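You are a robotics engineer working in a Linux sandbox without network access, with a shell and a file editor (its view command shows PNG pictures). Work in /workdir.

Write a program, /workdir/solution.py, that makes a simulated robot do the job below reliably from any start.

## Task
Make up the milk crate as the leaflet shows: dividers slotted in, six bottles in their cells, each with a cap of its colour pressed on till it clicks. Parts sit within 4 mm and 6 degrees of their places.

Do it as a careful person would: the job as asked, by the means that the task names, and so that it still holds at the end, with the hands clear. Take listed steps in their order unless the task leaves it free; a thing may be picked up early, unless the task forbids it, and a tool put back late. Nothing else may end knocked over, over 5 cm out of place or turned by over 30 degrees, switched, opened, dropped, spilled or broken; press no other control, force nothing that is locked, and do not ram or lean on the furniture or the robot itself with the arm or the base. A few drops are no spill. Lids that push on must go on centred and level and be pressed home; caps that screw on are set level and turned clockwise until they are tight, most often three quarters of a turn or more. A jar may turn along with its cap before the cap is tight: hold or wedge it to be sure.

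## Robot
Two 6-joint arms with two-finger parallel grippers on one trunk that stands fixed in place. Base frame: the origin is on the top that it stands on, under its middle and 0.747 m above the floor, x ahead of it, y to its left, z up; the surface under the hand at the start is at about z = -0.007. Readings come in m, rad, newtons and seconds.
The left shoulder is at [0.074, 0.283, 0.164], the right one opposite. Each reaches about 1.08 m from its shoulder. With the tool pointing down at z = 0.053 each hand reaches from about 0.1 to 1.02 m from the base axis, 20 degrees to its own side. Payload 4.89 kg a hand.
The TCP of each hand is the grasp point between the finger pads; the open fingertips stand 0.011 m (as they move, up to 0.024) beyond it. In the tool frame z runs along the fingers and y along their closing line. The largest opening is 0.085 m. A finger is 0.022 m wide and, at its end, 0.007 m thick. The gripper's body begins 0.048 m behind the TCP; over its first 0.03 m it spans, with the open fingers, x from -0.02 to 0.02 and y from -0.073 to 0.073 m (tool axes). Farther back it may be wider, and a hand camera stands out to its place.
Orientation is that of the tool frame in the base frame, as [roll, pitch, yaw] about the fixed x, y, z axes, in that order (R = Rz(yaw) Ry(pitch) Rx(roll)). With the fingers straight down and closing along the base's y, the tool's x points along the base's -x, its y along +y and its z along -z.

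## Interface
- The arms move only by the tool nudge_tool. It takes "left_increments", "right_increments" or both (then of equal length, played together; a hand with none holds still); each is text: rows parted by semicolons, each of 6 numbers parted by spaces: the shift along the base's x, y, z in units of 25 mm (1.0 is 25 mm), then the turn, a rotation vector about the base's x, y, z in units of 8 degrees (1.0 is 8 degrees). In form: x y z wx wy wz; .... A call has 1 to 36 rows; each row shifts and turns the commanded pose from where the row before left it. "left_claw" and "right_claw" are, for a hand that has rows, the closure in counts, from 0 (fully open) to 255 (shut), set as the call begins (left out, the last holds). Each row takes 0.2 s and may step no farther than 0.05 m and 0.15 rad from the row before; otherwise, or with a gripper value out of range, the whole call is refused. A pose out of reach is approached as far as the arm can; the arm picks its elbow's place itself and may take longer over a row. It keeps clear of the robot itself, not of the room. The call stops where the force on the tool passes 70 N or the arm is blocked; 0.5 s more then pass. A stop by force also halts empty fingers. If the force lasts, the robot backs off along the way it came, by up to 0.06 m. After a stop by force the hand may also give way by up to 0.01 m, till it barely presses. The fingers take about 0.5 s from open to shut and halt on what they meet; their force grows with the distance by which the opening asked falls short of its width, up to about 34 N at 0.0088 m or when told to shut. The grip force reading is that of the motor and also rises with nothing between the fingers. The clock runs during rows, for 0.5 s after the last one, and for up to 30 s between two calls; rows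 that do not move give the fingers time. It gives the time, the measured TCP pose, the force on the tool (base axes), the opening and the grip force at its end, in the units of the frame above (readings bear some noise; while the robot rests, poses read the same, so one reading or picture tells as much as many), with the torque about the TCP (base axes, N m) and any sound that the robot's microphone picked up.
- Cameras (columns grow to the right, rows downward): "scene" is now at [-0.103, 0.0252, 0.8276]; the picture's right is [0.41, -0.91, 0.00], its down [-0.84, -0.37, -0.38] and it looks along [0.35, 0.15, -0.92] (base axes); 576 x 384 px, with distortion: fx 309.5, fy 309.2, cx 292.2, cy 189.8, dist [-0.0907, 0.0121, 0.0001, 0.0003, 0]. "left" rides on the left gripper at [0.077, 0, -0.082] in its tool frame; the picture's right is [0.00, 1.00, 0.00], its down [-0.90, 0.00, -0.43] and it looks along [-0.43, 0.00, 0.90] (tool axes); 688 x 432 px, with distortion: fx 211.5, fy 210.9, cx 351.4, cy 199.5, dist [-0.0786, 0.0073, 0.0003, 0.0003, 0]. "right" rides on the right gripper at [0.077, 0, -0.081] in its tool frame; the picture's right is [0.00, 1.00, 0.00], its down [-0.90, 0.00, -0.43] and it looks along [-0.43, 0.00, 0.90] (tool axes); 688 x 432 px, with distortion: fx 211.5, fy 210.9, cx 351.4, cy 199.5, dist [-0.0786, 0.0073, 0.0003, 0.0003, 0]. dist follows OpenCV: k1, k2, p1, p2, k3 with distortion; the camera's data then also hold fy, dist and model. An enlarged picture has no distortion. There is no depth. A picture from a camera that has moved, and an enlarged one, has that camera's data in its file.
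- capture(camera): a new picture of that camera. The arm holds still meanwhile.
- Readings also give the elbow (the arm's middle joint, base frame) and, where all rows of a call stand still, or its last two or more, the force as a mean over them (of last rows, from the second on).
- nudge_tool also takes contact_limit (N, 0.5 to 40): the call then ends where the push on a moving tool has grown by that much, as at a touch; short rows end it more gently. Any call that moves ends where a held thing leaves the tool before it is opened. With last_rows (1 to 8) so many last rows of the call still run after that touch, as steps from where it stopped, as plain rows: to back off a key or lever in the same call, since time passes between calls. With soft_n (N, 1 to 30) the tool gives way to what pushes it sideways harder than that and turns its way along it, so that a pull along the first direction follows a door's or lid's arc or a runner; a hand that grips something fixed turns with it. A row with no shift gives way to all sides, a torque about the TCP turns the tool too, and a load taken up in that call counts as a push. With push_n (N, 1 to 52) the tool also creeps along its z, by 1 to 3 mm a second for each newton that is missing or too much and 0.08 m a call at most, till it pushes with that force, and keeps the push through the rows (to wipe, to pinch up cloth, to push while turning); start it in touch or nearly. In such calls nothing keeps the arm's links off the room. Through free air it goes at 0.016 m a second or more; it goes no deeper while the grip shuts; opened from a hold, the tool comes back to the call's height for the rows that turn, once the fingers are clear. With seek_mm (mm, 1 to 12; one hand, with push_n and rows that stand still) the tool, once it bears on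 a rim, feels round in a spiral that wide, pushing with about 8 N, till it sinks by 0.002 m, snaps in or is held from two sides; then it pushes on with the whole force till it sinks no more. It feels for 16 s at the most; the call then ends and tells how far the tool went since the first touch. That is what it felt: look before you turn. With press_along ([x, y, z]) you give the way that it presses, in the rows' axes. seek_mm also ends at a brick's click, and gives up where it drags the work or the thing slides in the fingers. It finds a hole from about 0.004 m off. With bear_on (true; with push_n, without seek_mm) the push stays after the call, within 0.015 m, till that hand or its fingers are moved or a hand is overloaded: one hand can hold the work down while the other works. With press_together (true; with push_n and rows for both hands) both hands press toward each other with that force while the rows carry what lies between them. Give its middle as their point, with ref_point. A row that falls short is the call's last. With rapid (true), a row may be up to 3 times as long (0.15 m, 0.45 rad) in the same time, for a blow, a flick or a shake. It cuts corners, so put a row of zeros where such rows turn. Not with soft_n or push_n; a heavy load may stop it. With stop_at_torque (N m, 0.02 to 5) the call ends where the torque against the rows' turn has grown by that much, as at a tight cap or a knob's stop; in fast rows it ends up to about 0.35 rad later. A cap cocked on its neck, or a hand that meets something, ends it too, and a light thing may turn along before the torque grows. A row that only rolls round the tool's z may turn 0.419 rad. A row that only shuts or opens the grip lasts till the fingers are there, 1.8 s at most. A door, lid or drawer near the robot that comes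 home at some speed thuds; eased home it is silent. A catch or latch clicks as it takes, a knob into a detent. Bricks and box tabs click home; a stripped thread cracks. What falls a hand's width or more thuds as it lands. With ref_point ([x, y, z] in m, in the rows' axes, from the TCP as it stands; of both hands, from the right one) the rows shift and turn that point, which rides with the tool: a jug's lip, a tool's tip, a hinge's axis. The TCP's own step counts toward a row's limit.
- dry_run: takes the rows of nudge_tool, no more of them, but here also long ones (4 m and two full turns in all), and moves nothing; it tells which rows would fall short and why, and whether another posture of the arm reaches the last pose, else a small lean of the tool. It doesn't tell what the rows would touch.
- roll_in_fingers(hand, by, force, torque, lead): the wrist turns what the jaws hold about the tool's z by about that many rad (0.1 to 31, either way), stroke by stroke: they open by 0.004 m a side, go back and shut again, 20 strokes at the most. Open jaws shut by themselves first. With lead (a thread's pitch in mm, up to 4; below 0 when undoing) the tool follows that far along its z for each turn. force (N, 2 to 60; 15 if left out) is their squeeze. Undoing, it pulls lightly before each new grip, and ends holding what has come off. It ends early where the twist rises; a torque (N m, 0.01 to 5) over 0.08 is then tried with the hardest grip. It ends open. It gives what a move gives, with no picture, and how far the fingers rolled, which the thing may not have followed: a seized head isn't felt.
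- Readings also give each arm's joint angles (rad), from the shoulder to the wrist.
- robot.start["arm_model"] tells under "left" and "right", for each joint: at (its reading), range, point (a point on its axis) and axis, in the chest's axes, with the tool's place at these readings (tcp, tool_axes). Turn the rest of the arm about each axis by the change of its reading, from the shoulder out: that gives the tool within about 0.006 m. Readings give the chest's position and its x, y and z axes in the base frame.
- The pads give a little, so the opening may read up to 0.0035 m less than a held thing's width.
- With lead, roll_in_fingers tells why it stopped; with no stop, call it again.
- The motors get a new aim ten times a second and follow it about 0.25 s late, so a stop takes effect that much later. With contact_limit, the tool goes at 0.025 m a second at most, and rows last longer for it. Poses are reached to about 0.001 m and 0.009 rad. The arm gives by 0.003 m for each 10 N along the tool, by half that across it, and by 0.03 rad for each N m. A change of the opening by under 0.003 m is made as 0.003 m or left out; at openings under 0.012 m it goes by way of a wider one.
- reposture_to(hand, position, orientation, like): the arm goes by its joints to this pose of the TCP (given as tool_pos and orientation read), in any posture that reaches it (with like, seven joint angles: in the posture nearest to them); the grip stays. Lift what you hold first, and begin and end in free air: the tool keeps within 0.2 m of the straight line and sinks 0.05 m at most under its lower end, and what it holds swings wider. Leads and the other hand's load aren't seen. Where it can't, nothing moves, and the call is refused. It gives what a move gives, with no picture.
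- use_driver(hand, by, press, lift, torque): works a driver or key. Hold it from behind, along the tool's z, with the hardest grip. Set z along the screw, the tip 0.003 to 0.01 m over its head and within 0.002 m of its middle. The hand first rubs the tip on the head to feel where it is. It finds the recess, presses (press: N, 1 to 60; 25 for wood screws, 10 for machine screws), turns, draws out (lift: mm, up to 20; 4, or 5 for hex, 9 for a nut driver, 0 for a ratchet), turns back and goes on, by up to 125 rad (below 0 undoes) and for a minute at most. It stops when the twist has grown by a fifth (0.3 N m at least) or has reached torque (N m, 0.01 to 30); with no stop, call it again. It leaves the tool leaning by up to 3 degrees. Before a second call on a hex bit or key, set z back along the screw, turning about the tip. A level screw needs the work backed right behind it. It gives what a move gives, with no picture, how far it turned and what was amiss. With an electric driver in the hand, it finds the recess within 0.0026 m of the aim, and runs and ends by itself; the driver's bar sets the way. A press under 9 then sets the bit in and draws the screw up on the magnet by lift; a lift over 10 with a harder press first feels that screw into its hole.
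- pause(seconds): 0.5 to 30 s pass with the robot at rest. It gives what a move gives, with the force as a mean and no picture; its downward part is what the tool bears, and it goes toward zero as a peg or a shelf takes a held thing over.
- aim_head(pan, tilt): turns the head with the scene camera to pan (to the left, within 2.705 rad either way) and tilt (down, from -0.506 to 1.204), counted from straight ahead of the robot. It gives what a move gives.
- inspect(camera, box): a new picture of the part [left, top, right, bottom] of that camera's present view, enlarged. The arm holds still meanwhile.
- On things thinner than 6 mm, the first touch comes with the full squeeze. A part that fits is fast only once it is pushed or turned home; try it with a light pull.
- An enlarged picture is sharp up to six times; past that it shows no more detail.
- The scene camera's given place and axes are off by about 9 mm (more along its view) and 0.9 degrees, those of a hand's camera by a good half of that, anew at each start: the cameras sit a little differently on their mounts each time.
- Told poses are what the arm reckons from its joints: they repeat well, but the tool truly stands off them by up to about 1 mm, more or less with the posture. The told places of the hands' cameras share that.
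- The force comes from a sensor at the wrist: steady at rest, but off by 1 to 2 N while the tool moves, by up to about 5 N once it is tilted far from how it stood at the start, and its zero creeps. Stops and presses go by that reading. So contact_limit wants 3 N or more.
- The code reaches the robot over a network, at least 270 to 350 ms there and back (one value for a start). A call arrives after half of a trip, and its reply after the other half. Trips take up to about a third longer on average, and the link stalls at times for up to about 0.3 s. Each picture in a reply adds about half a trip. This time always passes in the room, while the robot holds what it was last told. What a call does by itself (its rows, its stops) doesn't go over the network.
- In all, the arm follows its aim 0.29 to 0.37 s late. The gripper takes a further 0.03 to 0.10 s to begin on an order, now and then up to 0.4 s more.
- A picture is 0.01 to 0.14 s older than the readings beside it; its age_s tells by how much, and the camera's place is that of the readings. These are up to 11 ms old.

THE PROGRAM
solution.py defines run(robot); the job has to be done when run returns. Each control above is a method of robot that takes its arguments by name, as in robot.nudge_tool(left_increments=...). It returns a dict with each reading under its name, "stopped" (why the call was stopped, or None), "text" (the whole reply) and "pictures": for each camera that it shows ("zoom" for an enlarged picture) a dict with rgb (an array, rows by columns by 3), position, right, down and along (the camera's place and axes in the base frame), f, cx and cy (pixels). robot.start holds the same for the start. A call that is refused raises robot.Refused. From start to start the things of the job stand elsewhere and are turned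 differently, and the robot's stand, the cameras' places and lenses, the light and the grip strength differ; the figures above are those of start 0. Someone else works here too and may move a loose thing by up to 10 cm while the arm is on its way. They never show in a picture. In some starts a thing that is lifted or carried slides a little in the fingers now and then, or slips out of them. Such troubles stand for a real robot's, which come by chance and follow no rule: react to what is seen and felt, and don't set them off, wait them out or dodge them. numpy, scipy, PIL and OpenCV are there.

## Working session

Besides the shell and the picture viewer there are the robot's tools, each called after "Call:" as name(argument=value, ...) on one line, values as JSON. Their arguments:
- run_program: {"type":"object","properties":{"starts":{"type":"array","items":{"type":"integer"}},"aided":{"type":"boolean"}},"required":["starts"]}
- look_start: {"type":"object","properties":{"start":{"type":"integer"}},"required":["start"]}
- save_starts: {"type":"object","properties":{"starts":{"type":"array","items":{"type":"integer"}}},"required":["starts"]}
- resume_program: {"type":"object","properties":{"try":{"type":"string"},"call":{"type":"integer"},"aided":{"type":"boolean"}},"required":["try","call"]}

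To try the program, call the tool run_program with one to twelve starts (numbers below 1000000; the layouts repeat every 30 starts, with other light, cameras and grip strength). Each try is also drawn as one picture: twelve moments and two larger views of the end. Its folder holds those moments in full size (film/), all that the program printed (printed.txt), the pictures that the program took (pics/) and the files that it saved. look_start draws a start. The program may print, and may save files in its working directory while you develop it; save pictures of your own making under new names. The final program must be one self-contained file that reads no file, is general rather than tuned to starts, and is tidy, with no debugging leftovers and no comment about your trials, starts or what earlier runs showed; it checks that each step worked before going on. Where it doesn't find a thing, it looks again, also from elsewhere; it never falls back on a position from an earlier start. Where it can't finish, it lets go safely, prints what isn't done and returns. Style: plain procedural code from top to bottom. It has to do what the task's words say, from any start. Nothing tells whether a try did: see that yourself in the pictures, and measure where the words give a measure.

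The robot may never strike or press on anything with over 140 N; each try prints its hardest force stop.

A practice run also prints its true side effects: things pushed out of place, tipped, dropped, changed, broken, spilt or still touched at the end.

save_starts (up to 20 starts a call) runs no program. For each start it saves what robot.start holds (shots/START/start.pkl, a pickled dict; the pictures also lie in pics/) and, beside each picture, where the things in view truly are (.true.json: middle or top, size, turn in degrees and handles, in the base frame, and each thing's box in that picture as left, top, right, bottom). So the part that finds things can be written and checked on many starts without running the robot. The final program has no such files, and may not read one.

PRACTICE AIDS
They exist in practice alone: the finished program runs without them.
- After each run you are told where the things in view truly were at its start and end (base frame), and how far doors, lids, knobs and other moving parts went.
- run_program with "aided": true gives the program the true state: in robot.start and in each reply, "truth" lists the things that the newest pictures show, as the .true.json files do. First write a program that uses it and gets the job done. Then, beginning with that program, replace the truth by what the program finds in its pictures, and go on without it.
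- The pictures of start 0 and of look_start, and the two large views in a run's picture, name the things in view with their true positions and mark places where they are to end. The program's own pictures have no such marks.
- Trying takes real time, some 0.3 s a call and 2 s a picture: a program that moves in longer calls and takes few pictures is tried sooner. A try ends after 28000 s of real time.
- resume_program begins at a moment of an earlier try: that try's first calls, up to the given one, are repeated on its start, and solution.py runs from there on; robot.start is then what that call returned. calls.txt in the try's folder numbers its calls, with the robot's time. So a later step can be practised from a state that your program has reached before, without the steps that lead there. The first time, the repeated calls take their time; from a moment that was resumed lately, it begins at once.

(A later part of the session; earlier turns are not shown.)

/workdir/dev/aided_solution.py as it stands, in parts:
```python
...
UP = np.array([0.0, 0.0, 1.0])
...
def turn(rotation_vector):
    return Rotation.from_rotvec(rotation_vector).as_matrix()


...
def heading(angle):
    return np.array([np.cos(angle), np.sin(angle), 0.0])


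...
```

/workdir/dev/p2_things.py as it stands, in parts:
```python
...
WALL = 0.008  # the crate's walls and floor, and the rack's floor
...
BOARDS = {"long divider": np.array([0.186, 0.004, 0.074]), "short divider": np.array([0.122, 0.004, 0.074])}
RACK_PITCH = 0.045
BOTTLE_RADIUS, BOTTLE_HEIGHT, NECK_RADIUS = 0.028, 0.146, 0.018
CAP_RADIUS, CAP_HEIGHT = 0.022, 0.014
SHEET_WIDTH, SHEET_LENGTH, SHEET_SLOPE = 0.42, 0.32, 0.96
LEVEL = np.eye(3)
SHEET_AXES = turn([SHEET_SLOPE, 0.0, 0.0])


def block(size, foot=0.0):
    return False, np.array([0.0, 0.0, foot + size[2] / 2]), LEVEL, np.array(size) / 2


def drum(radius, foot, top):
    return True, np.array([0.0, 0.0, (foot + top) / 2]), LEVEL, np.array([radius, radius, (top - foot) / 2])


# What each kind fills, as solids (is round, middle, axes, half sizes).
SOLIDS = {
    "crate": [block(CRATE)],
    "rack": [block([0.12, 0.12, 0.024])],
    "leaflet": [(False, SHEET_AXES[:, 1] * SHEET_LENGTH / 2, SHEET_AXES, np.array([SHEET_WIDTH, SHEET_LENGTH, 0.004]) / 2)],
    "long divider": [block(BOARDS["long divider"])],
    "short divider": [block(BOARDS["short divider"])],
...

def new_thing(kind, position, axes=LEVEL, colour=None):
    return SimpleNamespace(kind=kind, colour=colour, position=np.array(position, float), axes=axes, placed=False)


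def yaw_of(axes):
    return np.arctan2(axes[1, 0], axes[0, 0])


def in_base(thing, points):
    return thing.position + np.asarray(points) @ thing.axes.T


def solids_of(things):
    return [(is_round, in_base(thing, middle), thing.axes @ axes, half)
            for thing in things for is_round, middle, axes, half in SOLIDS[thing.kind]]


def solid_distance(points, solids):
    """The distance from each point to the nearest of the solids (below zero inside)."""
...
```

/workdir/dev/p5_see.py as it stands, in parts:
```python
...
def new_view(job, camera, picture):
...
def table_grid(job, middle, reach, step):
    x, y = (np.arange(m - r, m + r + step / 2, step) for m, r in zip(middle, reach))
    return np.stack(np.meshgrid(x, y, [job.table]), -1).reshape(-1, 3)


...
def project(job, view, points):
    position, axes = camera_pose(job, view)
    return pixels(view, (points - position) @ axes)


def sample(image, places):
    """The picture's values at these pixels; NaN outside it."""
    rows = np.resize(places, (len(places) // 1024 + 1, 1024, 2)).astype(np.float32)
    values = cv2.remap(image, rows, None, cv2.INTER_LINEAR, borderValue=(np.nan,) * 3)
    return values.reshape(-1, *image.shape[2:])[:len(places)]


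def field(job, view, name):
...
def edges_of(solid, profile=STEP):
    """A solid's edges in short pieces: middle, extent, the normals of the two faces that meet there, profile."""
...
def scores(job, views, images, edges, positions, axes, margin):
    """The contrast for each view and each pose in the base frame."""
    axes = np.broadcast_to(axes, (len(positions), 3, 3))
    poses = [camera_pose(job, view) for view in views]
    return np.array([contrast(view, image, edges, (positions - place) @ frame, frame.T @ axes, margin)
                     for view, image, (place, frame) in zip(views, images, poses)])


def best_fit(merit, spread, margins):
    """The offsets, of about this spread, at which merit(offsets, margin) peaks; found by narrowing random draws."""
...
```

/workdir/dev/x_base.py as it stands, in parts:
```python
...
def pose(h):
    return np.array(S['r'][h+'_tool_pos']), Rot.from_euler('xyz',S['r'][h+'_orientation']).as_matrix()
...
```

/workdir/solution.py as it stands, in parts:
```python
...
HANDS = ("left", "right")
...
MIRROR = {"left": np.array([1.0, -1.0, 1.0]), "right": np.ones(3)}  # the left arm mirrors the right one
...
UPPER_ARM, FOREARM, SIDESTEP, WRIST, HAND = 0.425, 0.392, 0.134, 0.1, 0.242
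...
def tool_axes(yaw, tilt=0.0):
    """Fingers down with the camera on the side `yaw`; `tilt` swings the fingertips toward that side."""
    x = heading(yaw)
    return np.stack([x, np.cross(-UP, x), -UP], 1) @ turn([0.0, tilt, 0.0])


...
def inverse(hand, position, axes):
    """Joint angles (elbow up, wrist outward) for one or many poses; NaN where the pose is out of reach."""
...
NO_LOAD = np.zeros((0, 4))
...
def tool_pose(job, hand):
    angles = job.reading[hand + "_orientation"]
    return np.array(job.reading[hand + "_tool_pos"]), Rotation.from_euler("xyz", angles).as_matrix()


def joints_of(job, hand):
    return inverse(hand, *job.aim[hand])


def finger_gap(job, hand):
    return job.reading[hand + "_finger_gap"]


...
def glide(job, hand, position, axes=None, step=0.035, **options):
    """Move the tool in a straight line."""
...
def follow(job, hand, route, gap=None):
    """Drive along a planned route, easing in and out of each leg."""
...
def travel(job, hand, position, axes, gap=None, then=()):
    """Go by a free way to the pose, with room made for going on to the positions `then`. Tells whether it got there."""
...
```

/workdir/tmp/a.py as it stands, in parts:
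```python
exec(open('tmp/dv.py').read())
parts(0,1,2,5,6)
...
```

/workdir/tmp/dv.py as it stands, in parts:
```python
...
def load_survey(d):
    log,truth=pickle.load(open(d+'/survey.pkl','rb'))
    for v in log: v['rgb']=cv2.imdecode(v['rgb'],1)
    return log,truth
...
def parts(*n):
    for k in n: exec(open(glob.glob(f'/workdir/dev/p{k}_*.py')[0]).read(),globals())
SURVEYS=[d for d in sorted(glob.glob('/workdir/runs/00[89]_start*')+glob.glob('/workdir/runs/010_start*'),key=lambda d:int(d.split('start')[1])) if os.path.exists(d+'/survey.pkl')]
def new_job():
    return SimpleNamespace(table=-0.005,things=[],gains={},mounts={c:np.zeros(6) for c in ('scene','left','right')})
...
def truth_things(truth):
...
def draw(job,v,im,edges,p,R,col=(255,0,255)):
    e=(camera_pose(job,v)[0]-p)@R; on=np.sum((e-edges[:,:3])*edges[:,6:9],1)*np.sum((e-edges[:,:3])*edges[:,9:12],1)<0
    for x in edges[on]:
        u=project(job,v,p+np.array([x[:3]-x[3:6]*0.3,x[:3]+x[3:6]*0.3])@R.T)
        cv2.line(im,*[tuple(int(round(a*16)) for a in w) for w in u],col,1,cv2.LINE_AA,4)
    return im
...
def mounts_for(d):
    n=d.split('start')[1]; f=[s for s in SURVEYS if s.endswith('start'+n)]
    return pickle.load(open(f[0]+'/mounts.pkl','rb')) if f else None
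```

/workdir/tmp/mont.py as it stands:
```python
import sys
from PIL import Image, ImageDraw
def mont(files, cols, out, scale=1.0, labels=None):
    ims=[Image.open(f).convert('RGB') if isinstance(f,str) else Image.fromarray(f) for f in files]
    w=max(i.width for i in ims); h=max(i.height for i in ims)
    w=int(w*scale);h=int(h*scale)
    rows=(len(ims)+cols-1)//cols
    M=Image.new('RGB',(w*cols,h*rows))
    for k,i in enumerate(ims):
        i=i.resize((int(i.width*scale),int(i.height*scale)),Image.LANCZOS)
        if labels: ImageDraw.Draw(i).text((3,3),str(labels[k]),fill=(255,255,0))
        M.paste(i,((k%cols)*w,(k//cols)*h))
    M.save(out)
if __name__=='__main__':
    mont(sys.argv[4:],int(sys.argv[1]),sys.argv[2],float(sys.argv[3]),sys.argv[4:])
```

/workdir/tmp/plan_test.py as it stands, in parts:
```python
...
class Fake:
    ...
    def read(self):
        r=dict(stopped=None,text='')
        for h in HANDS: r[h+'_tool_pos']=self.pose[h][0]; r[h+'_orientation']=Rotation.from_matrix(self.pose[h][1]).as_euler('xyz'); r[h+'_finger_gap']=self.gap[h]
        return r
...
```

View /workdir/tmp/m1.png

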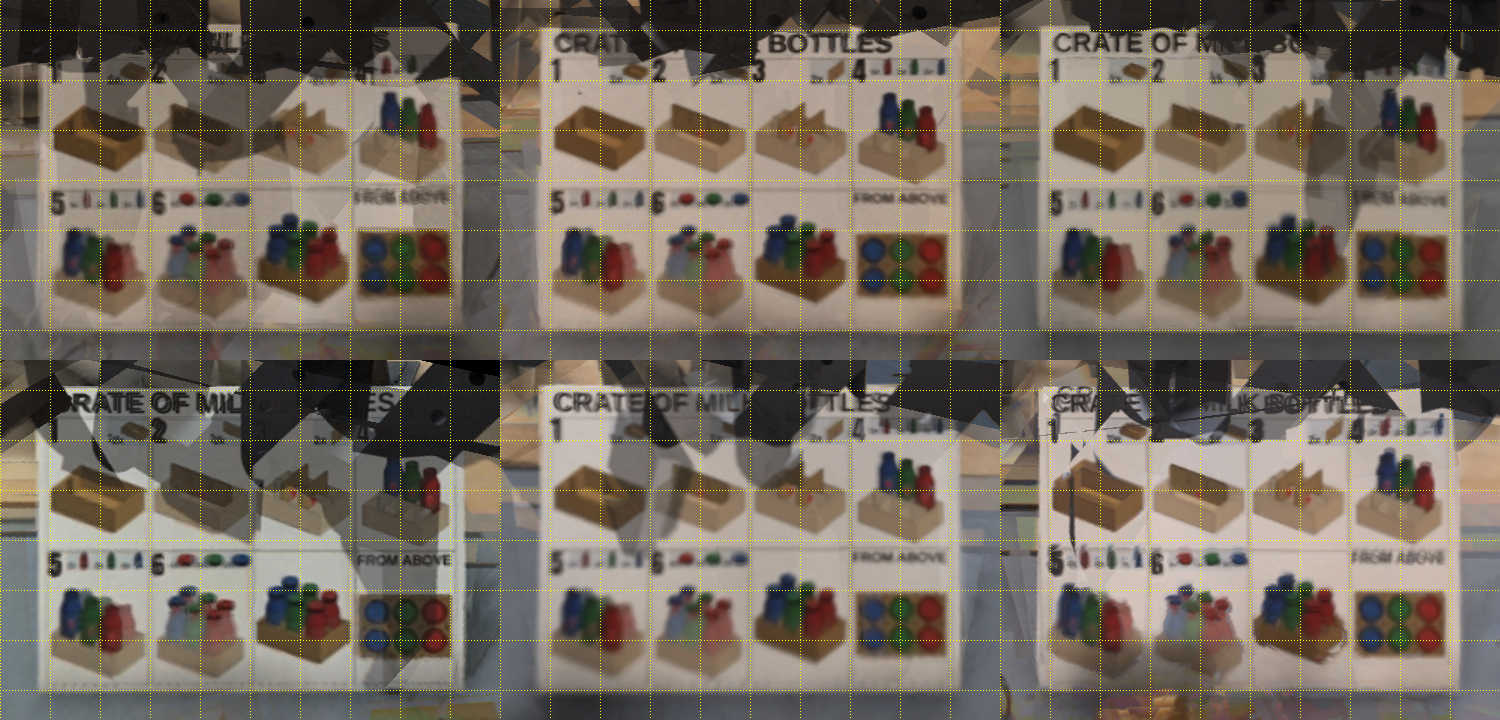

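```bash
cd /workdir && python - <<'E'
s=open('dev/p2_things.py').read()
s=s.replace('''SHEET_WIDTH, SHEET_LENGTH, SHEET_SLOPE = 0.42, 0.32, 0.96
LEVEL = np.eye(3)
SHEET_AXES = turn([SHEET_SLOPE, 0.0, 0.0])
''','''LEVEL = np.eye(3)
''')
s=s.replace('''# What each kind fills''','''def sheet(width, length, across, up):
    """A patch of the leaflet, which leans back from its foot line."""
    axes = turn([np.pi / 3, 0.0, 0.0])
    return False, axes @ [across, up, 0.0], axes, np.array([width, length, 0.002]) / 2


# What each kind fills''')
s=s.replace('''    "leaflet": [(False, SHEET_AXES[:, 1] * SHEET_LENGTH / 2, SHEET_AXES, np.array([SHEET_WIDTH, SHEET_LENGTH, 0.004]) / 2)],
''','''    "leaflet": [sheet(0.42, 0.305, 0.0, 0.152), block([0.42, 0.19, 0.02], ahead=0.11),
                block([1.6, 0.5, 0.28], ahead=0.53)],  # with its foot, and the laden counter behind it
''')
s=s.replace('''def block(size, foot=0.0):
    return False, np.array([0.0, 0.0, foot + size[2] / 2])''','''def block(size, foot=0.0, ahead=0.0):
    return False, np.array([0.0, ahead, foot + size[2] / 2])''')
s=s.replace('''def new_thing(kind, position, axes=LEVEL, colour=None):
    return SimpleNamespace(kind=kind, colour=colour, position=np.array(position, float), axes=axes, placed=False)''','''def new_thing(kind, position, axes=LEVEL, colour="wood", home=None):
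    """`home` is the rack or the crate, where the thing stands in one."""
    return SimpleNamespace(kind=kind, colour=colour, position=np.array(position, float), axes=axes, home=home)''')
open('dev/p2_things.py','w').write(s)
E
cat > dev/p6_find.py <<'E'
# ---------------------------------------------------------------- finding things

LABEL = drum(BOTTLE_RADIUS, 0.026, 0.096)
RACK_SEATS = (("long divider", RACK_PITCH), ("short divider", 0.0), ("short divider", -RACK_PITCH))
LOOKS = {kind: edges_of(solids[0]) for kind, solids in SOLIDS.items()}
LOOKS["rack"] = np.concatenate([edges_of(block([0.12, 0.12, WALL]))] +
                               [edges_of(block(BOARDS[kind], WALL, seat)) for kind, seat in RACK_SEATS])
LOOKS["leaflet"] = np.r_[LOOKS["leaflet"], edges_of(sheet(0.39, 0.065, 0.0, 0.06), -STEP),
                         edges_of(sheet(0.39, 0.05, 0.0, 0.19), -STEP)]  # the two rows of drawings
LOOKS["bottle"] = np.r_[edges_of(LABEL), edges_of(drum(BOTTLE_RADIUS, 0.096, 0.1), -STEP)[1::3]]
MOUTH = edges_of(drum(0.0163, BOTTLE_HEIGHT - 0.0001, BOTTLE_HEIGHT), LINE)
USUAL_SCORE = {"leaflet": 1, "crate": 1, "rack": 1, "bottle": 1, "cap": 1}


def attitudes(kind):
    """The ways that a thing can rest on the table, as (offset of its frame, axes)."""
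    count = {"leaflet": 48, "rack": 24, "crate": 12, "bottle": 1, "cap": 1}.get(kind, 0)
    ways = [(np.zeros(3), turn(i * 2 * np.pi / max(count, 24) * UP)) for i in range(count)]
    if kind == "leaflet":
        return [(offset, axes) for offset, axes in ways if axes[0, 1] > 0.45]
    if kind == "bottle" or kind in BOARDS:
        _, middle, _, half = LABEL if kind == "bottle" else SOLIDS[kind][0]
        lying = turn(np.arange(12)[:, None] * np.pi / 12 * UP) @ turn([np.pi / 2, 0.0, 0.0])
        ways += [(half[1] * UP - axes @ middle, axes) for axes in lying]
    return ways


def unexplained(job, view, colour, but=None):
    """The field of a colour, without what the known things account for."""
    image = field(job, view, colour).copy()
    for thing in job.things:
        if thing is not but and thing.colour == colour:
            corners = project(job, view, in_base(thing, LOOKS[thing.kind][:, :3]))
            cv2.fillConvexPoly(image, cv2.convexHull(corners.round().astype(np.int32)), np.nan)
    return image


def pooled(by_view):
    """A thing may be hidden in many views, so only the three best ones count."""
    return np.sort(np.nan_to_num(by_view), 0)[-3:].mean(0)


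def candidates(job, views, images, kind, colour, places):
    """The few poses on the table that best suit a thing of this kind."""
    edges, found = LOOKS[kind], []
    spread = [cv2.dilate(cv2.blur(np.nan_to_num(image), (5, 5)), np.ones((7, 7))) for image in images]
    for offset, axes in attitudes(kind):
        middles = places + offset + axes @ edges[:, :3].mean(0)
        hints = pooled([sample(image, project(job, view, middles)) for view, image in zip(views, spread)])
        likely = places[np.argsort(-hints)[:min(np.sum(hints > 0.08), 2000 if colour in ("wood", "paper") else 300) + 1]]
        merit = pooled(scores(job, views, images, edges, likely + offset, axes, 0.02))
        found += [(merit[i], likely[i], offset, axes) for i in np.argsort(-merit)[:100]]
    kept = []
    for merit, place, offset, axes in sorted(found, key=lambda pose: -pose[0]):
        if len(kept) < 10 and all(np.linalg.norm(place - other) > 0.03 for other, _ in kept):
            kept.append((place, new_thing(kind, place + offset, axes, colour)))
    return [thing for _, thing in kept]


def refine(job, views, images, edges, position, axes, spread, margins):
    def merit(offsets, margin):
        return scores(job, views, images, edges, position + offsets[:, :3], turn(offsets[:, 3:]) @ axes, margin).mean(0)

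    offset, score = best_fit(merit, spread, margins)
    return score, position + offset[:3], turn(offset[3:]) @ axes


def likeness(job, views, images, thing, margin=0.015):
    by_view = scores(job, views, images, LOOKS[thing.kind], thing.position[None], thing.axes, margin)
    return pooled(by_view)[0] / USUAL_SCORE[thing.kind]

E
cat > tmp/t1.py <<'E'
exec(open('tmp/dv.py').read())
parts(0,1,2,5,6)
import time
mode=sys.argv[2]
for d in SURVEYS[int(sys.argv[1])::2]:
    log,truth=load_survey(d); job=new_job(); T=truth_things(truth); t0=time.time()
    if mode=='all': job.mounts=mounts_for(d); job.table=T[0].position[2]
    V=[new_view(job,v['camera'],v) for v in log if v['tag']=='A' or mode=='all' and 'dist' in v]
    out=d[-7:]
    for col,kinds in (('paper',['leaflet']),('wood',['crate']),('wood',['rack']))+tuple((c,['cap','cap','bottle','bottle']) for c in('red','green','blue')):
        I=[unexplained(job,v,col) for v in V]
        G=table_grid(job,(0.45,0),(0.25,0.4),0.015) if col=='paper' else table_grid(job,(0.35,0),(0.3,0.55),0.015) if col=='wood' else table_grid(job,(0.25,0),(0.5,0.75),0.01)
        G=G[solid_distance(G+0.01*UP,solids_of(job.things))>0.015]
        C=[c for k in set(kinds) for c in candidates(job,V,I,k,col,G)]; kinds=list(kinds); out+=' |'
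        while kinds:
            o=max([c for c in C if c.kind in kinds],key=lambda c:likeness(job,V,I,c)); kinds.remove(o.kind)
            _,o.position,o.axes=refine(job,V,I,LOOKS[o.kind],o.position,o.axes,[.005,.005,0,0,0,.1*(o.axes[2,2]<.5 or col in('wood','paper'))],(0.02,0.012))
            s=likeness(job,V,I,o); job.things.append(o); I=[unexplained(job,v,col) for v in V]
            tt=[t for t in T if t.kind==o.kind and t.colour==col]
            if o.kind=='rack': D=[t for t in T if 'divider' in t.kind]; tt=[new_thing('rack',np.mean([t.position for t in D],0),D[0].axes)]
            if o.kind=='leaflet': tt=[new_thing('leaflet',np.array(t['centre'])-0.0965*heading(np.radians(t['yaw']+90)),turn(np.radians(t['yaw'])*UP)) for t in truth if 'leaflet' in t['name'] and t['yaw']<0]
            e=min([np.linalg.norm((in_base(o,[0,0,.073])-in_base(t,[0,0,.073]))[:2])*1000 for t in tt]+[999])
            out+=' %s%.2f(%.0f%s)'%(o.kind[:1] if o.axes[2,2]>.5 else 'L',s,e,'!!' if 30<e<999 else '')
            if col=='wood' or col=='paper': out+='%.0f'%((np.degrees(yaw_of(o.axes)-(yaw_of(tt[0].axes) if tt else 0))+(90 if o.kind=='crate' else 180))%(180 if o.kind=='crate' else 360)-(90 if o.kind=='crate' else 180))
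        out+=' ['+' '.join('%.2f'%max(likeness(job,V,I,c) for c in C if c.kind==k) for k in sorted({c.kind for c in C}))+']'
    print(out.replace('0.','.'),'%.0fs'%(time.time()-t0),flush=True)
E
export OMP_NUM_THREADS=1 OPENBLAS_NUM_THREADS=1; python tmp/t1.py 0 A > tmp/o1.txt 2>&1 & python tmp/t1.py 1 A > tmp/o2.txt 2>&1; wait; cat tmp/o1.txt tmp/o2.txt
```

```text
_start0 | l.32(999)-86 [.01] | c.72(8)0 [.15] | r.39(2)-1 [.00] | c.82(5) c.82(5) b.35(4) b.33(7) [.02 .06] | c.83(6) c.70(4) b.21(7) L.15(11) [.01 .05] | c.77(7) c.78(7) L.32(5) L.20(14) [.03 .02] 9s
_start2 | l.31(999)-54 [.01] | c.78(5)-1 [.25] | r.42(7)0 [.01] | c.84(4) c.83(7) b.40(4) L.02(176!!) [.02 .07] | c.82(9) c.73(6) b.16(5) L.00(368!!) [.01 .20] | c.61(7) c.60(7) b.25(2) L.03(155!!) [.00 .12] 11s
_start4 | l.33(999)-84 [.03] | c.64(11)1 [.23] | r.28(11)1 [.02] | c.64(7) c.59(6) L.51(20) L.17(13) [.05 .18] | c.60(7) c.53(3) L.15(7) L.04(504!!) [.02 .15] | c.63(6) c.56(6) L.22(17) L.13(14) [.05 .11] 12s
_start6 | l.25(999)-80 [.02] | c.53(8)-1 [.02] | r.24(5)-0 [.03] | c.55(4) c.31(515!!) L.14(540!!) L.14(32!!) [.06 .15] | c.62(7) c.62(8) L.16(9) L.05(330!!) [.04 .18] | c.74(7) c.59(4) b.34(4) L.29(6) [.07 .16] 10s
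_start8 | l.38(999)-80 [.02] | c.74(7)-1 [.01] | r.29(9)1 [.10] | c.81(7) c.68(5) b.43(9) L.34(11) [.06 .13] | c.68(7) c.68(6) b.26(9) L.21(15) [.04 .13] | c.73(5) c.59(237!!) b.28(5) L.21(524!!) [.05 .12] 10s
start10 | l.24(5)0 [.02] | c.69(4)-0 [.24] | r.36(6)-0 [.01] | c.76(10) c.73(7) b.40(4) L.19(6) [.08 .15] | c.75(9) c.48(13) L.18(21) L.18(5) [.06 .09] | c.74(9) c.48(12) L.29(19) b.28(5) [.03 .03] 11s
start12 | l.36(999)-86 [.00] | c.66(13)0 [.26] | r.33(16)-0 [.01] | c.65(11) c.62(18) b.38(7) L.26(20) [.06 .11] | c.61(16) c.40(10) L.32(14) L.05(769!!) [.05 .19] | c.56(7) c.37(273!!) L.20(420!!) b.18(5) [.09 .13] 11s
start14 | l.33(999)-102 [.00] | c.80(3)0 [.02] | r.40(3)0 [.00] | c.77(1) c.77(1) b.41(7) b.42(4) [.04 .18] | c.79(1) c.57(4) b.28(6) b.26(4) [.02 .16] | c.82(2) c.62(3) b.41(4) b.36(4) [.01 .13] 10s
start16 | l.11(999)-83 [.01] | c.35(10)2 [.17] | r.18(4)6 [.07] | c.44(3) c.43(4) b.25(8) b.19(9) [.03 .15] | c.41(6) c.24(1) b.13(14) L.11(8) [.02 .07] | c.46(6) c.35(16) L.19(3) L.18(8) [.10 .11] 9s
start19 | l.32(999)-92 [.03] | c.73(2)-1 [.24] | r.33(9)2 [.02] | c.75(5) c.74(4) L.31(13) L.25(9) [.03 .17] | c.74(6) c.68(4) L.24(14) L.17(18) [.02 .16] | c.73(2) c.63(2) b.29(1) L.25(6) [.03 .19] 10s
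start21 | l.32(10)-0 [.02] | c.68(7)-1 [.02] | r.36(4)0 [.12] | c.52(6) c.54(6) b.37(3) L.26(8) [.10 .13] | c.62(3) c.47(4) b.16(3) L.07(694!!) [.02 .14] | c.63(2) c.50(2) L.26(12) L.09(406!!) [.07 .16] 11s
start23 | l.27(999)-94 [.04] | c.66(3)-1 [.26] | r.37(2)-0 [.00] | c.73(2) c.70(1) L.38(14) L.36(8) [.03 .17] | c.71(3) c.69(0) L.26(7) L.20(5) [.03 .02] | c.70(1) c.72(1) L.32(10) L.27(11) [.02 .21] 10s
start25 | l.31(999)-56 [.02] | c.62(3)0 [.21] | r.30(9)-2 [.11] | c.72(6) c.57(305!!) b.26(8) L.22(308!!) [.21 .18] | c.64(8) c.31(6) L.15(22) L.02(405!!) [.01 .08] | c.71(2) c.31(5) L.15(13) L.03(207!!) [.00 .13] 10s
start27 | l.31(4)0 [.03] | c.63(5)1 [.03] | r.29(7)3 [.01] | c.69(3) c.66(1) L.40(14) L.31(9) [.05 .13] | c.69(3) c.68(4) L.22(5) L.21(19) [.04 .10] | c.62(1) c.56(8) L.33(8) L.27(7) [.02 .16] 11s
start31 | l.39(999)-78 [.01] | c.82(2)0 [.14] | r.37(4)1 [.10] | c.79(1) c.78(3) L.60(1) b.30(5) [.04 .01] | c.75(2) c.71(4) L.48(1) b.27(5) [.02 .08] | c.86(3) c.72(2) b.31(1) L.24(12) [.01 .15] 10s
start36 | l.34(999)-81 [.01] | c.62(3)0 [.28] | r.42(3)1 [.02] | c.57(2) c.39(490!!) L.16(541!!) L.15(11) [.08 .12] | c.69(3) c.59(4) L.25(7) L.22(27) [.01 .06] | c.60(3) c.55(352!!) L.28(6) L.21(351!!) [.12 .18] 10s
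start45 | l.32(999)-83 [.02] | c.65(8)0 [.26] | r.32(6)1 [.11] | c.69(6) c.68(8) L.27(8) L.26(37!!) [.06 .13] | c.65(8) c.58(6) L.23(14) L.20(5) [.04 .11] | c.70(8) c.66(7) L.26(12) L.24(16) [.06 .13] 11s
_start1 | l.32(999)-78 [.04] | c.69(7)-0 [.14] | r.34(3)-2 [.09] | c.74(10) c.68(12) L.44(12) L.20(40!!) [.06 .12] | c.70(11) c.53(6) L.40(7) L.20(33!!) [.05 .09] | c.70(6) c.63(5) L.31(17) L.26(9) [.05 .13] 10s
_start3 | l.43(999)-87 [.02] | c.76(3)-1 [.02] | r.36(1)1 [.00] | c.83(1) c.80(3) b.33(3) L.29(14) [.03 .09] | c.73(2) c.75(2) b.24(8) L.20(26) [.02 .09] | c.78(2) c.71(3) L.30(8) b.18(7) [.03 .15] 10s
_start5 | l.35(999)-76 [.02] | c.84(1)0 [.27] | r.41(3)1 [.01] | c.79(2) c.80(3) b.43(4) b.46(1) [.02 .01] | c.85(5) c.62(2) b.29(4) b.25(6) [.00 .09] | c.87(3) c.78(2) b.37(5) b.36(3) [.01 .11] 10s
_start7 | l.35(14)1 [.02] | c.77(9)0 [.01] | r.34(12)-2 [.01] | c.80(8) c.76(9) L.37(24) b.36(8) [.03 .09] | c.72(9) c.45(14) b.26(11) L.19(15) [.02 .09] | c.71(10) c.68(6) L.27(12) L.23(28) [.02 .09] 11s
_start9 | l.34(999)-85 [.01] | c.81(3)0 [.02] | r.33(4)0 [.00] | c.86(4) c.77(1) L.37(17) L.33(20) [.04 .19] | c.86(7) c.78(5) L.29(12) b.26(5) [.00 .09] | c.83(2) c.57(241!!) L.25(15) L.17(308!!) [.03 .11] 10s
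start11 | l.32(3)-1 [.01] | c.68(10)1 [.15] | r.33(5)-1 [.01] | c.70(8) c.65(6) L.36(6) L.27(11) [.05 .12] | c.64(8) c.65(6) L.25(6) b.19(7) [.03 .05] | c.72(7) c.66(8) L.30(15) L.19(14) [.03 .12] 10s
start13 | l.25(14)1 [.01] | c.74(7)1 [.25] | r.29(5)1 [.10] | c.73(8) c.59(4) b.32(10) b.29(14) [.05 .06] | c.73(6) c.55(4) b.26(14) L.17(9) [.02 .09] | c.74(6) c.75(6) L.31(5) L.05(187!!) [.02 .26] 9s
start15 | l.29(999)-83 [.02] | c.78(4)-0 [.25] | r.36(4)-1 [.01] | c.73(3) c.71(6) L.42(35!!) b.33(2) [.04 .23] | c.73(3) c.64(5) b.29(5) b.23(6) [.03 .00] | c.73(5) c.75(4) b.37(4) b.31(6) [.05 .08] 11s
start17 | l.30(999)-88 [.01] | c.65(2)-1 [.27] | r.28(5)4 [.02] | c.68(4) c.63(10) b.34(6) L.30(19) [.06 .10] | c.58(8) c.60(6) L.23(18) b.18(18) [.04 .07] | c.64(6) c.62(7) L.29(18) b.28(1) [.05 .10] 9s
start20 | l.42(999)-91 [.00] | c.71(9)0 [.26] | r.39(5)1 [.00] | c.81(6) c.71(10) L.40(17) L.40(12) [.05 .05] | c.74(4) c.73(5) L.23(8) L.22(5) [.01 .09] | c.83(7) c.80(6) L.23(6) L.21(7) [.03 .05] 10s
start22 | l.27(4)-0 [.01] | c.65(2)-0 [.24] | r.43(3)0 [.00] | c.79(3) c.78(6) b.50(1) b.34(2) [.02 .11] | c.76(5) c.68(3) b.17(11) L.16(23) [.01 .07] | c.74(3) c.50(201!!) b.29(6) L.23(201!!) [.05 .13] 10s
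start24 | l.24(999)-99 [.01] | c.56(6)-2 [.23] | r.30(7)2 [.11] | c.71(8) c.66(8) b.29(13) L.24(8) [.03 .17] | c.65(8) c.55(9) b.21(15) L.03(590!!) [.01 .15] | c.64(6) c.36(13) L.26(12) b.23(14) [.08 .14] 12s
start26 | l.34(999)-99 [.02] | c.74(1)-0 [.04] | r.32(2)-0 [.09] | c.67(2) c.48(5) b.29(17) L.29(22) [.04 .15] | c.57(1) c.61(1) b.20(4) L.03(589!!) [.02 .11] | c.74(0) c.50(7) L.29(18) L.26(15) [.03 .12] 10s
start29 | l.23(16)0 [.01] | c.49(6)-0 [.18] | r.26(9)1 [.01] | c.36(134!!) c.32(1) b.16(30) L.13(588!!) [.12 .18] | c.54(10) c.34(9) b.14(11) L.10(10) [.02 .15] | c.46(10) c.42(10) b.11(25) L.11(26) [.03 .18] 12s
start34 | l.48(999)-84 [.01] | c.65(1)1 [.26] | r.35(3)-1 [.12] | c.61(5) c.51(6) L.29(18) L.17(6) [.02 .18] | c.66(3) c.57(4) L.21(5) L.15(9) [.01 .08] | c.76(4) c.53(6) L.32(11) L.27(13) [.02 .15] 11s
start42 | l.36(999)-86 [.03] | c.69(3)-0 [.23] | r.33(1)1 [.04] | c.64(4) c.58(3) b.38(6) L.33(12) [.05 .10] | c.72(2) c.56(2) b.29(6) b.20(7) [.01 .03] | c.75(2) c.63(4) b.33(4) b.31(5) [.02 .12] 10s
start58 | l.30(999)-84 [.02] | c.78(2)-1 [.26] | r.35(4)1 [.02] | c.89(6) c.83(3) b.43(5) b.36(4) [.01 .20] | c.81(3) c.78(4) b.30(7) b.24(6) [.01 .03] | c.89(5) c.72(8) b.33(4) b.36(5) [.01 .12] 10s
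```

```bash
cd /workdir && python - <<'E'
s=open('tmp/t1.py').read()
s=s.replace("for d in SURVEYS[int(sys.argv[1])::2]:","ims=[]\nfor d in (SURVEYS[int(sys.argv[1])::2] if len(sys.argv)<4 else [s for s in SURVEYS if s.split('start')[1] in sys.argv[3:]]):")
s+='''    if len(sys.argv)>3:
        for v in V[:3]:
            im=v.rgb.copy()
            for o in job.things: draw(job,v,im,LOOKS[o.kind],o.position,o.axes,(255,0,255) if o.kind=='cap' else (0,255,255))
            ims.append(pad(im))
if ims: mont(ims,3,'tmp/m1.png',0.9)
'''
open('tmp/t1.py','w').write(s)
E
python tmp/t1.py 0 A 2 8 25 29
```

```text
_start2 | l.31(999)-54 [.01] | c.78(5)-1 [.25] | r.42(7)0 [.01] | c.84(4) c.83(7) b.40(4) L.02(176!!) [.02 .07] | c.82(9) c.73(6) b.16(5) L.00(368!!) [.01 .20] | c.61(7) c.60(7) b.25(2) L.03(155!!) [.00 .12] 11s
_start8 | l.38(999)-80 [.02] | c.74(7)-1 [.01] | r.29(9)1 [.10] | c.81(7) c.68(5) b.43(9) L.34(11) [.06 .13] | c.68(7) c.68(6) b.26(9) L.21(15) [.04 .13] | c.73(5) c.59(237!!) b.28(5) L.21(524!!) [.05 .12] 10s
start25 | l.31(999)-56 [.02] | c.62(3)0 [.21] | r.30(9)-2 [.11] | c.72(6) c.57(305!!) b.26(8) L.22(308!!) [.21 .18] | c.64(8) c.31(6) L.15(22) L.02(405!!) [.01 .08] | c.71(2) c.31(5) L.15(13) L.03(207!!) [.00 .13] 10s
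start29 | l.23(16)0 [.01] | c.49(6)-0 [.18] | r.26(9)1 [.01] | c.36(134!!) c.32(1) b.16(30) L.13(588!!) [.12 .18] | c.54(10) c.34(9) b.14(11) L.10(10) [.02 .15] | c.46(10) c.42(10) b.11(25) L.11(26) [.03 .18] 12s
```

View /workdir/tmp/m1.png

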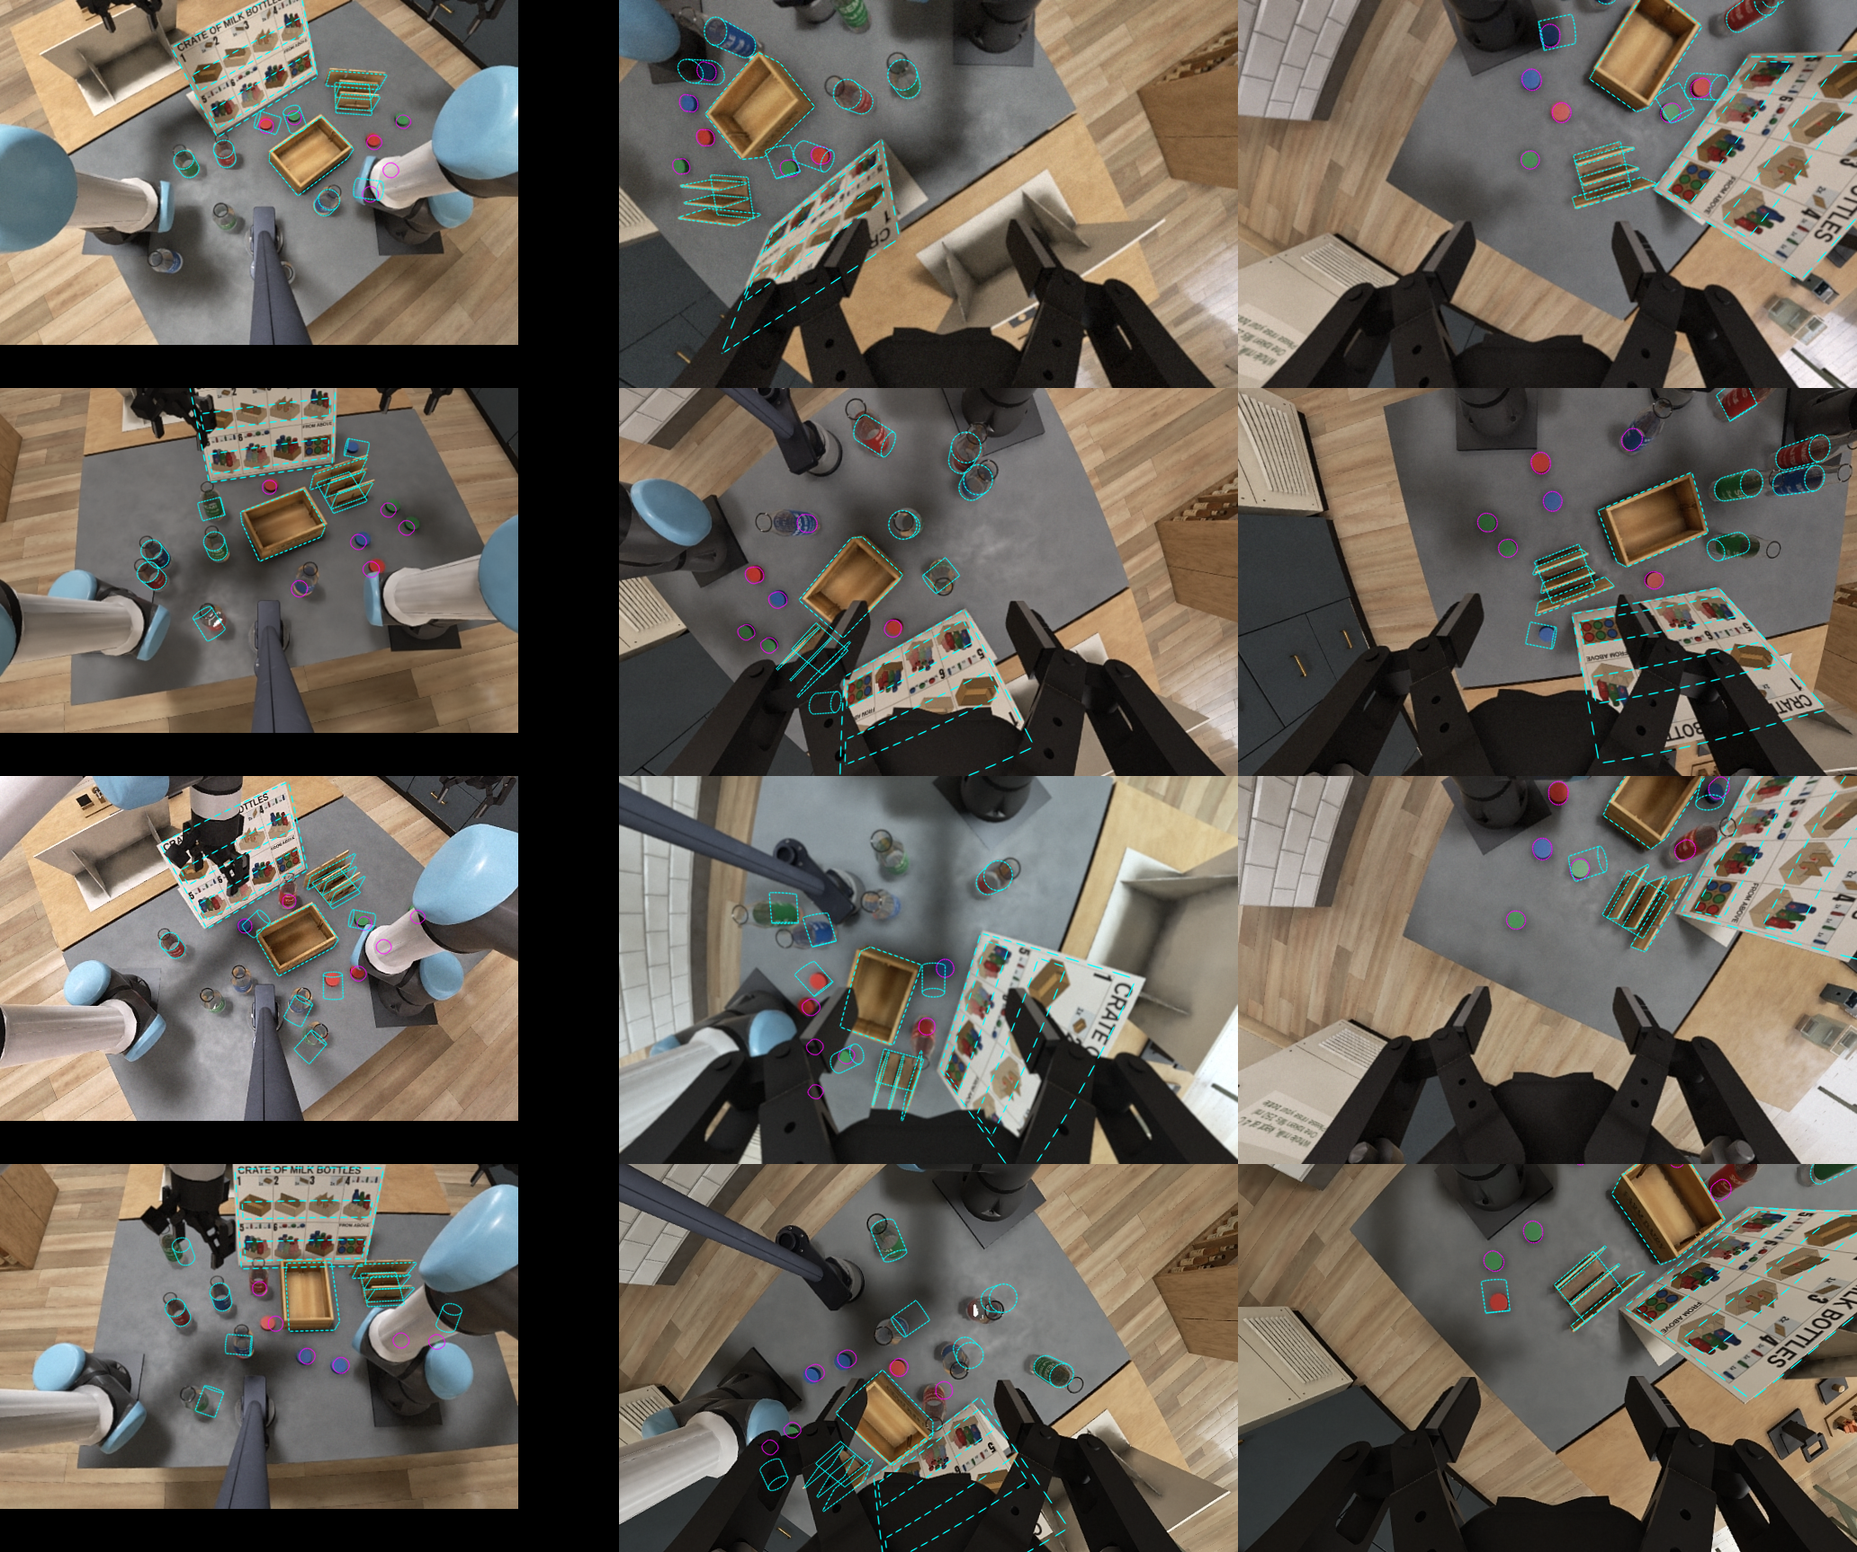

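```bash
cd /workdir && cat > dev/x9.py <<'E'
import pickle,time
def proj(pic,P):
    d=np.array(P)-pic['position']; x=d@pic['right']/(d@pic['along']); y=d@pic['down']/(d@pic['along'])
    k=pic.get('dist',np.zeros(5)); r2=x*x+y*y; g=1+k[0]*r2+k[1]*r2*r2
    return np.stack([pic['f']*x*g+pic['cx'],pic.get('fy',pic['f'])*y*g+pic['cy']],-1)
def run(robot):
    job=SimpleNamespace(robot=robot,reading=robot.start,heard='',table=-0.005,things=[],load={h:NO_LOAD for h in HANDS})
    job.aim={h:tool_pose(job,h) for h in HANDS}
    truth={}; log=[]
    def note(r):
        for t in r.get('truth',[]): truth[(t['name'],round(t['centre'][0],2),round(t['centre'][1],2))]=t
        job.things=[]
        for t in truth.values():
            k=[k for k in ('cap','bottle','crate','rack','long divider','short divider') if k in t['name']]
            if k: job.things.append(new_thing(k[0],[*t['centre'][:2],t['foot_top_z'][0]-(0.07 if t['tilt']>45 else 0)],turn(np.radians(t['yaw'])*UP)))
        job.things+=extra
    extra=[]
    def keep(p,h,tag): log.append(dict(p,camera=h,tag=tag,tool={g:tool_pose(job,g) for g in HANDS},joints={g:joints_of(job,g) for g in HANDS},gap={g:finger_gap(job,g) for g in HANDS}))
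    def shot(h,tag,pts=None):
        r=robot.capture(camera=h); p=r['pictures'][h]; note(r); keep(p,h,tag)
        if pts is not None:
            u=proj(p,pts); b=np.r_[np.maximum(u.min(0)-12,0),np.minimum(u.max(0)+12,p['rgb'].shape[1::-1])]
            keep(robot.inspect(camera=h,box=[int(v) for v in b])['pictures']['zoom'],h,tag)
    note(robot.start)
    for c,p in robot.start['pictures'].items(): keep(p,c,'S')
    for h in HANDS:
        p=job.aim[h][0].copy(); p[2]=0.38; glide(job,h,p,step=0.045)
        q=joints_of(job,h); g=np.array([q[0],-0.2,1.63,1.43-0.25,np.pi/2,0.0])
        follow(job,h,np.array([q,g]))
    job.reading=robot.aim_head(pan=0.0,tilt=1.2)
    for h in ('scene',)+HANDS: shot(h,'A')
    job.gains={}; job.mounts={c:np.zeros(6) for c in ('scene',)+HANDS}
    V=[new_view(job,v['camera'],v) for v in log[3:]]; I=[field(job,v,'paper') for v in V]
    extra.append(candidates(job,V,I,'leaflet','paper',table_grid(job,(0.45,0),(0.25,0.4),0.015))[0]); note({})
    for h in HANDS:
        p,A=job.aim[h]; knuckle=p-HAND*A[:,2]
        for target in ((0.0,-0.5,0),(0.1,0.2,0)):
            d=target*MIRROR[h]-knuckle; A=tool_axes(np.arctan2(d[1],d[0]),0.75)
            ok=travel(job,h,knuckle+HAND*A[:,2],A); print(h,'B',ok,job.reading['t'])
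            if ok: shot(h,'B')
    crate=[t for t in job.things if t.kind=='crate'][0]
    pts=in_base(crate,[[a*0.102,b*0.07,z] for a in(-1,1) for b in(-1,1) for z in (0,0.066)])
    shot('scene','cal',pts)
    for h in ('right','left'):
        s=MIRROR[h][1]; c=crate.position+0.066*UP; q1=inverse(h,c,tool_axes(np.pi))[0]
        for dy,tilt,back in ((-1.6,-.5,.22),(-1.6,0,.3),(-1.6,0,.09),(1.6,0,.09),(1.6,0,.3),(1.6,-.5,.22)):
            R=tool_axes(np.pi+s*(q1+dy),tilt)
            for more in (0,0.04,0.08):
                ok=travel(job,h,c-(back+more)*R[:,2],R)
                if ok: break
            print(h,'cal',dy,tilt,back,more,ok,job.reading['stopped'],job.reading['t'])
            if ok: shot(h,'cal',pts)
    for v in log: v['rgb']=cv2.imencode('.png',v['rgb'])[1]
    pickle.dump((log,list(truth.values())),open('survey.pkl','wb'))
    print('\n'*3000)
E
cat dev/p[0-6]*.py dev/x9.py > solution.py; python -c "import solution"
```

```text
(no output)
```

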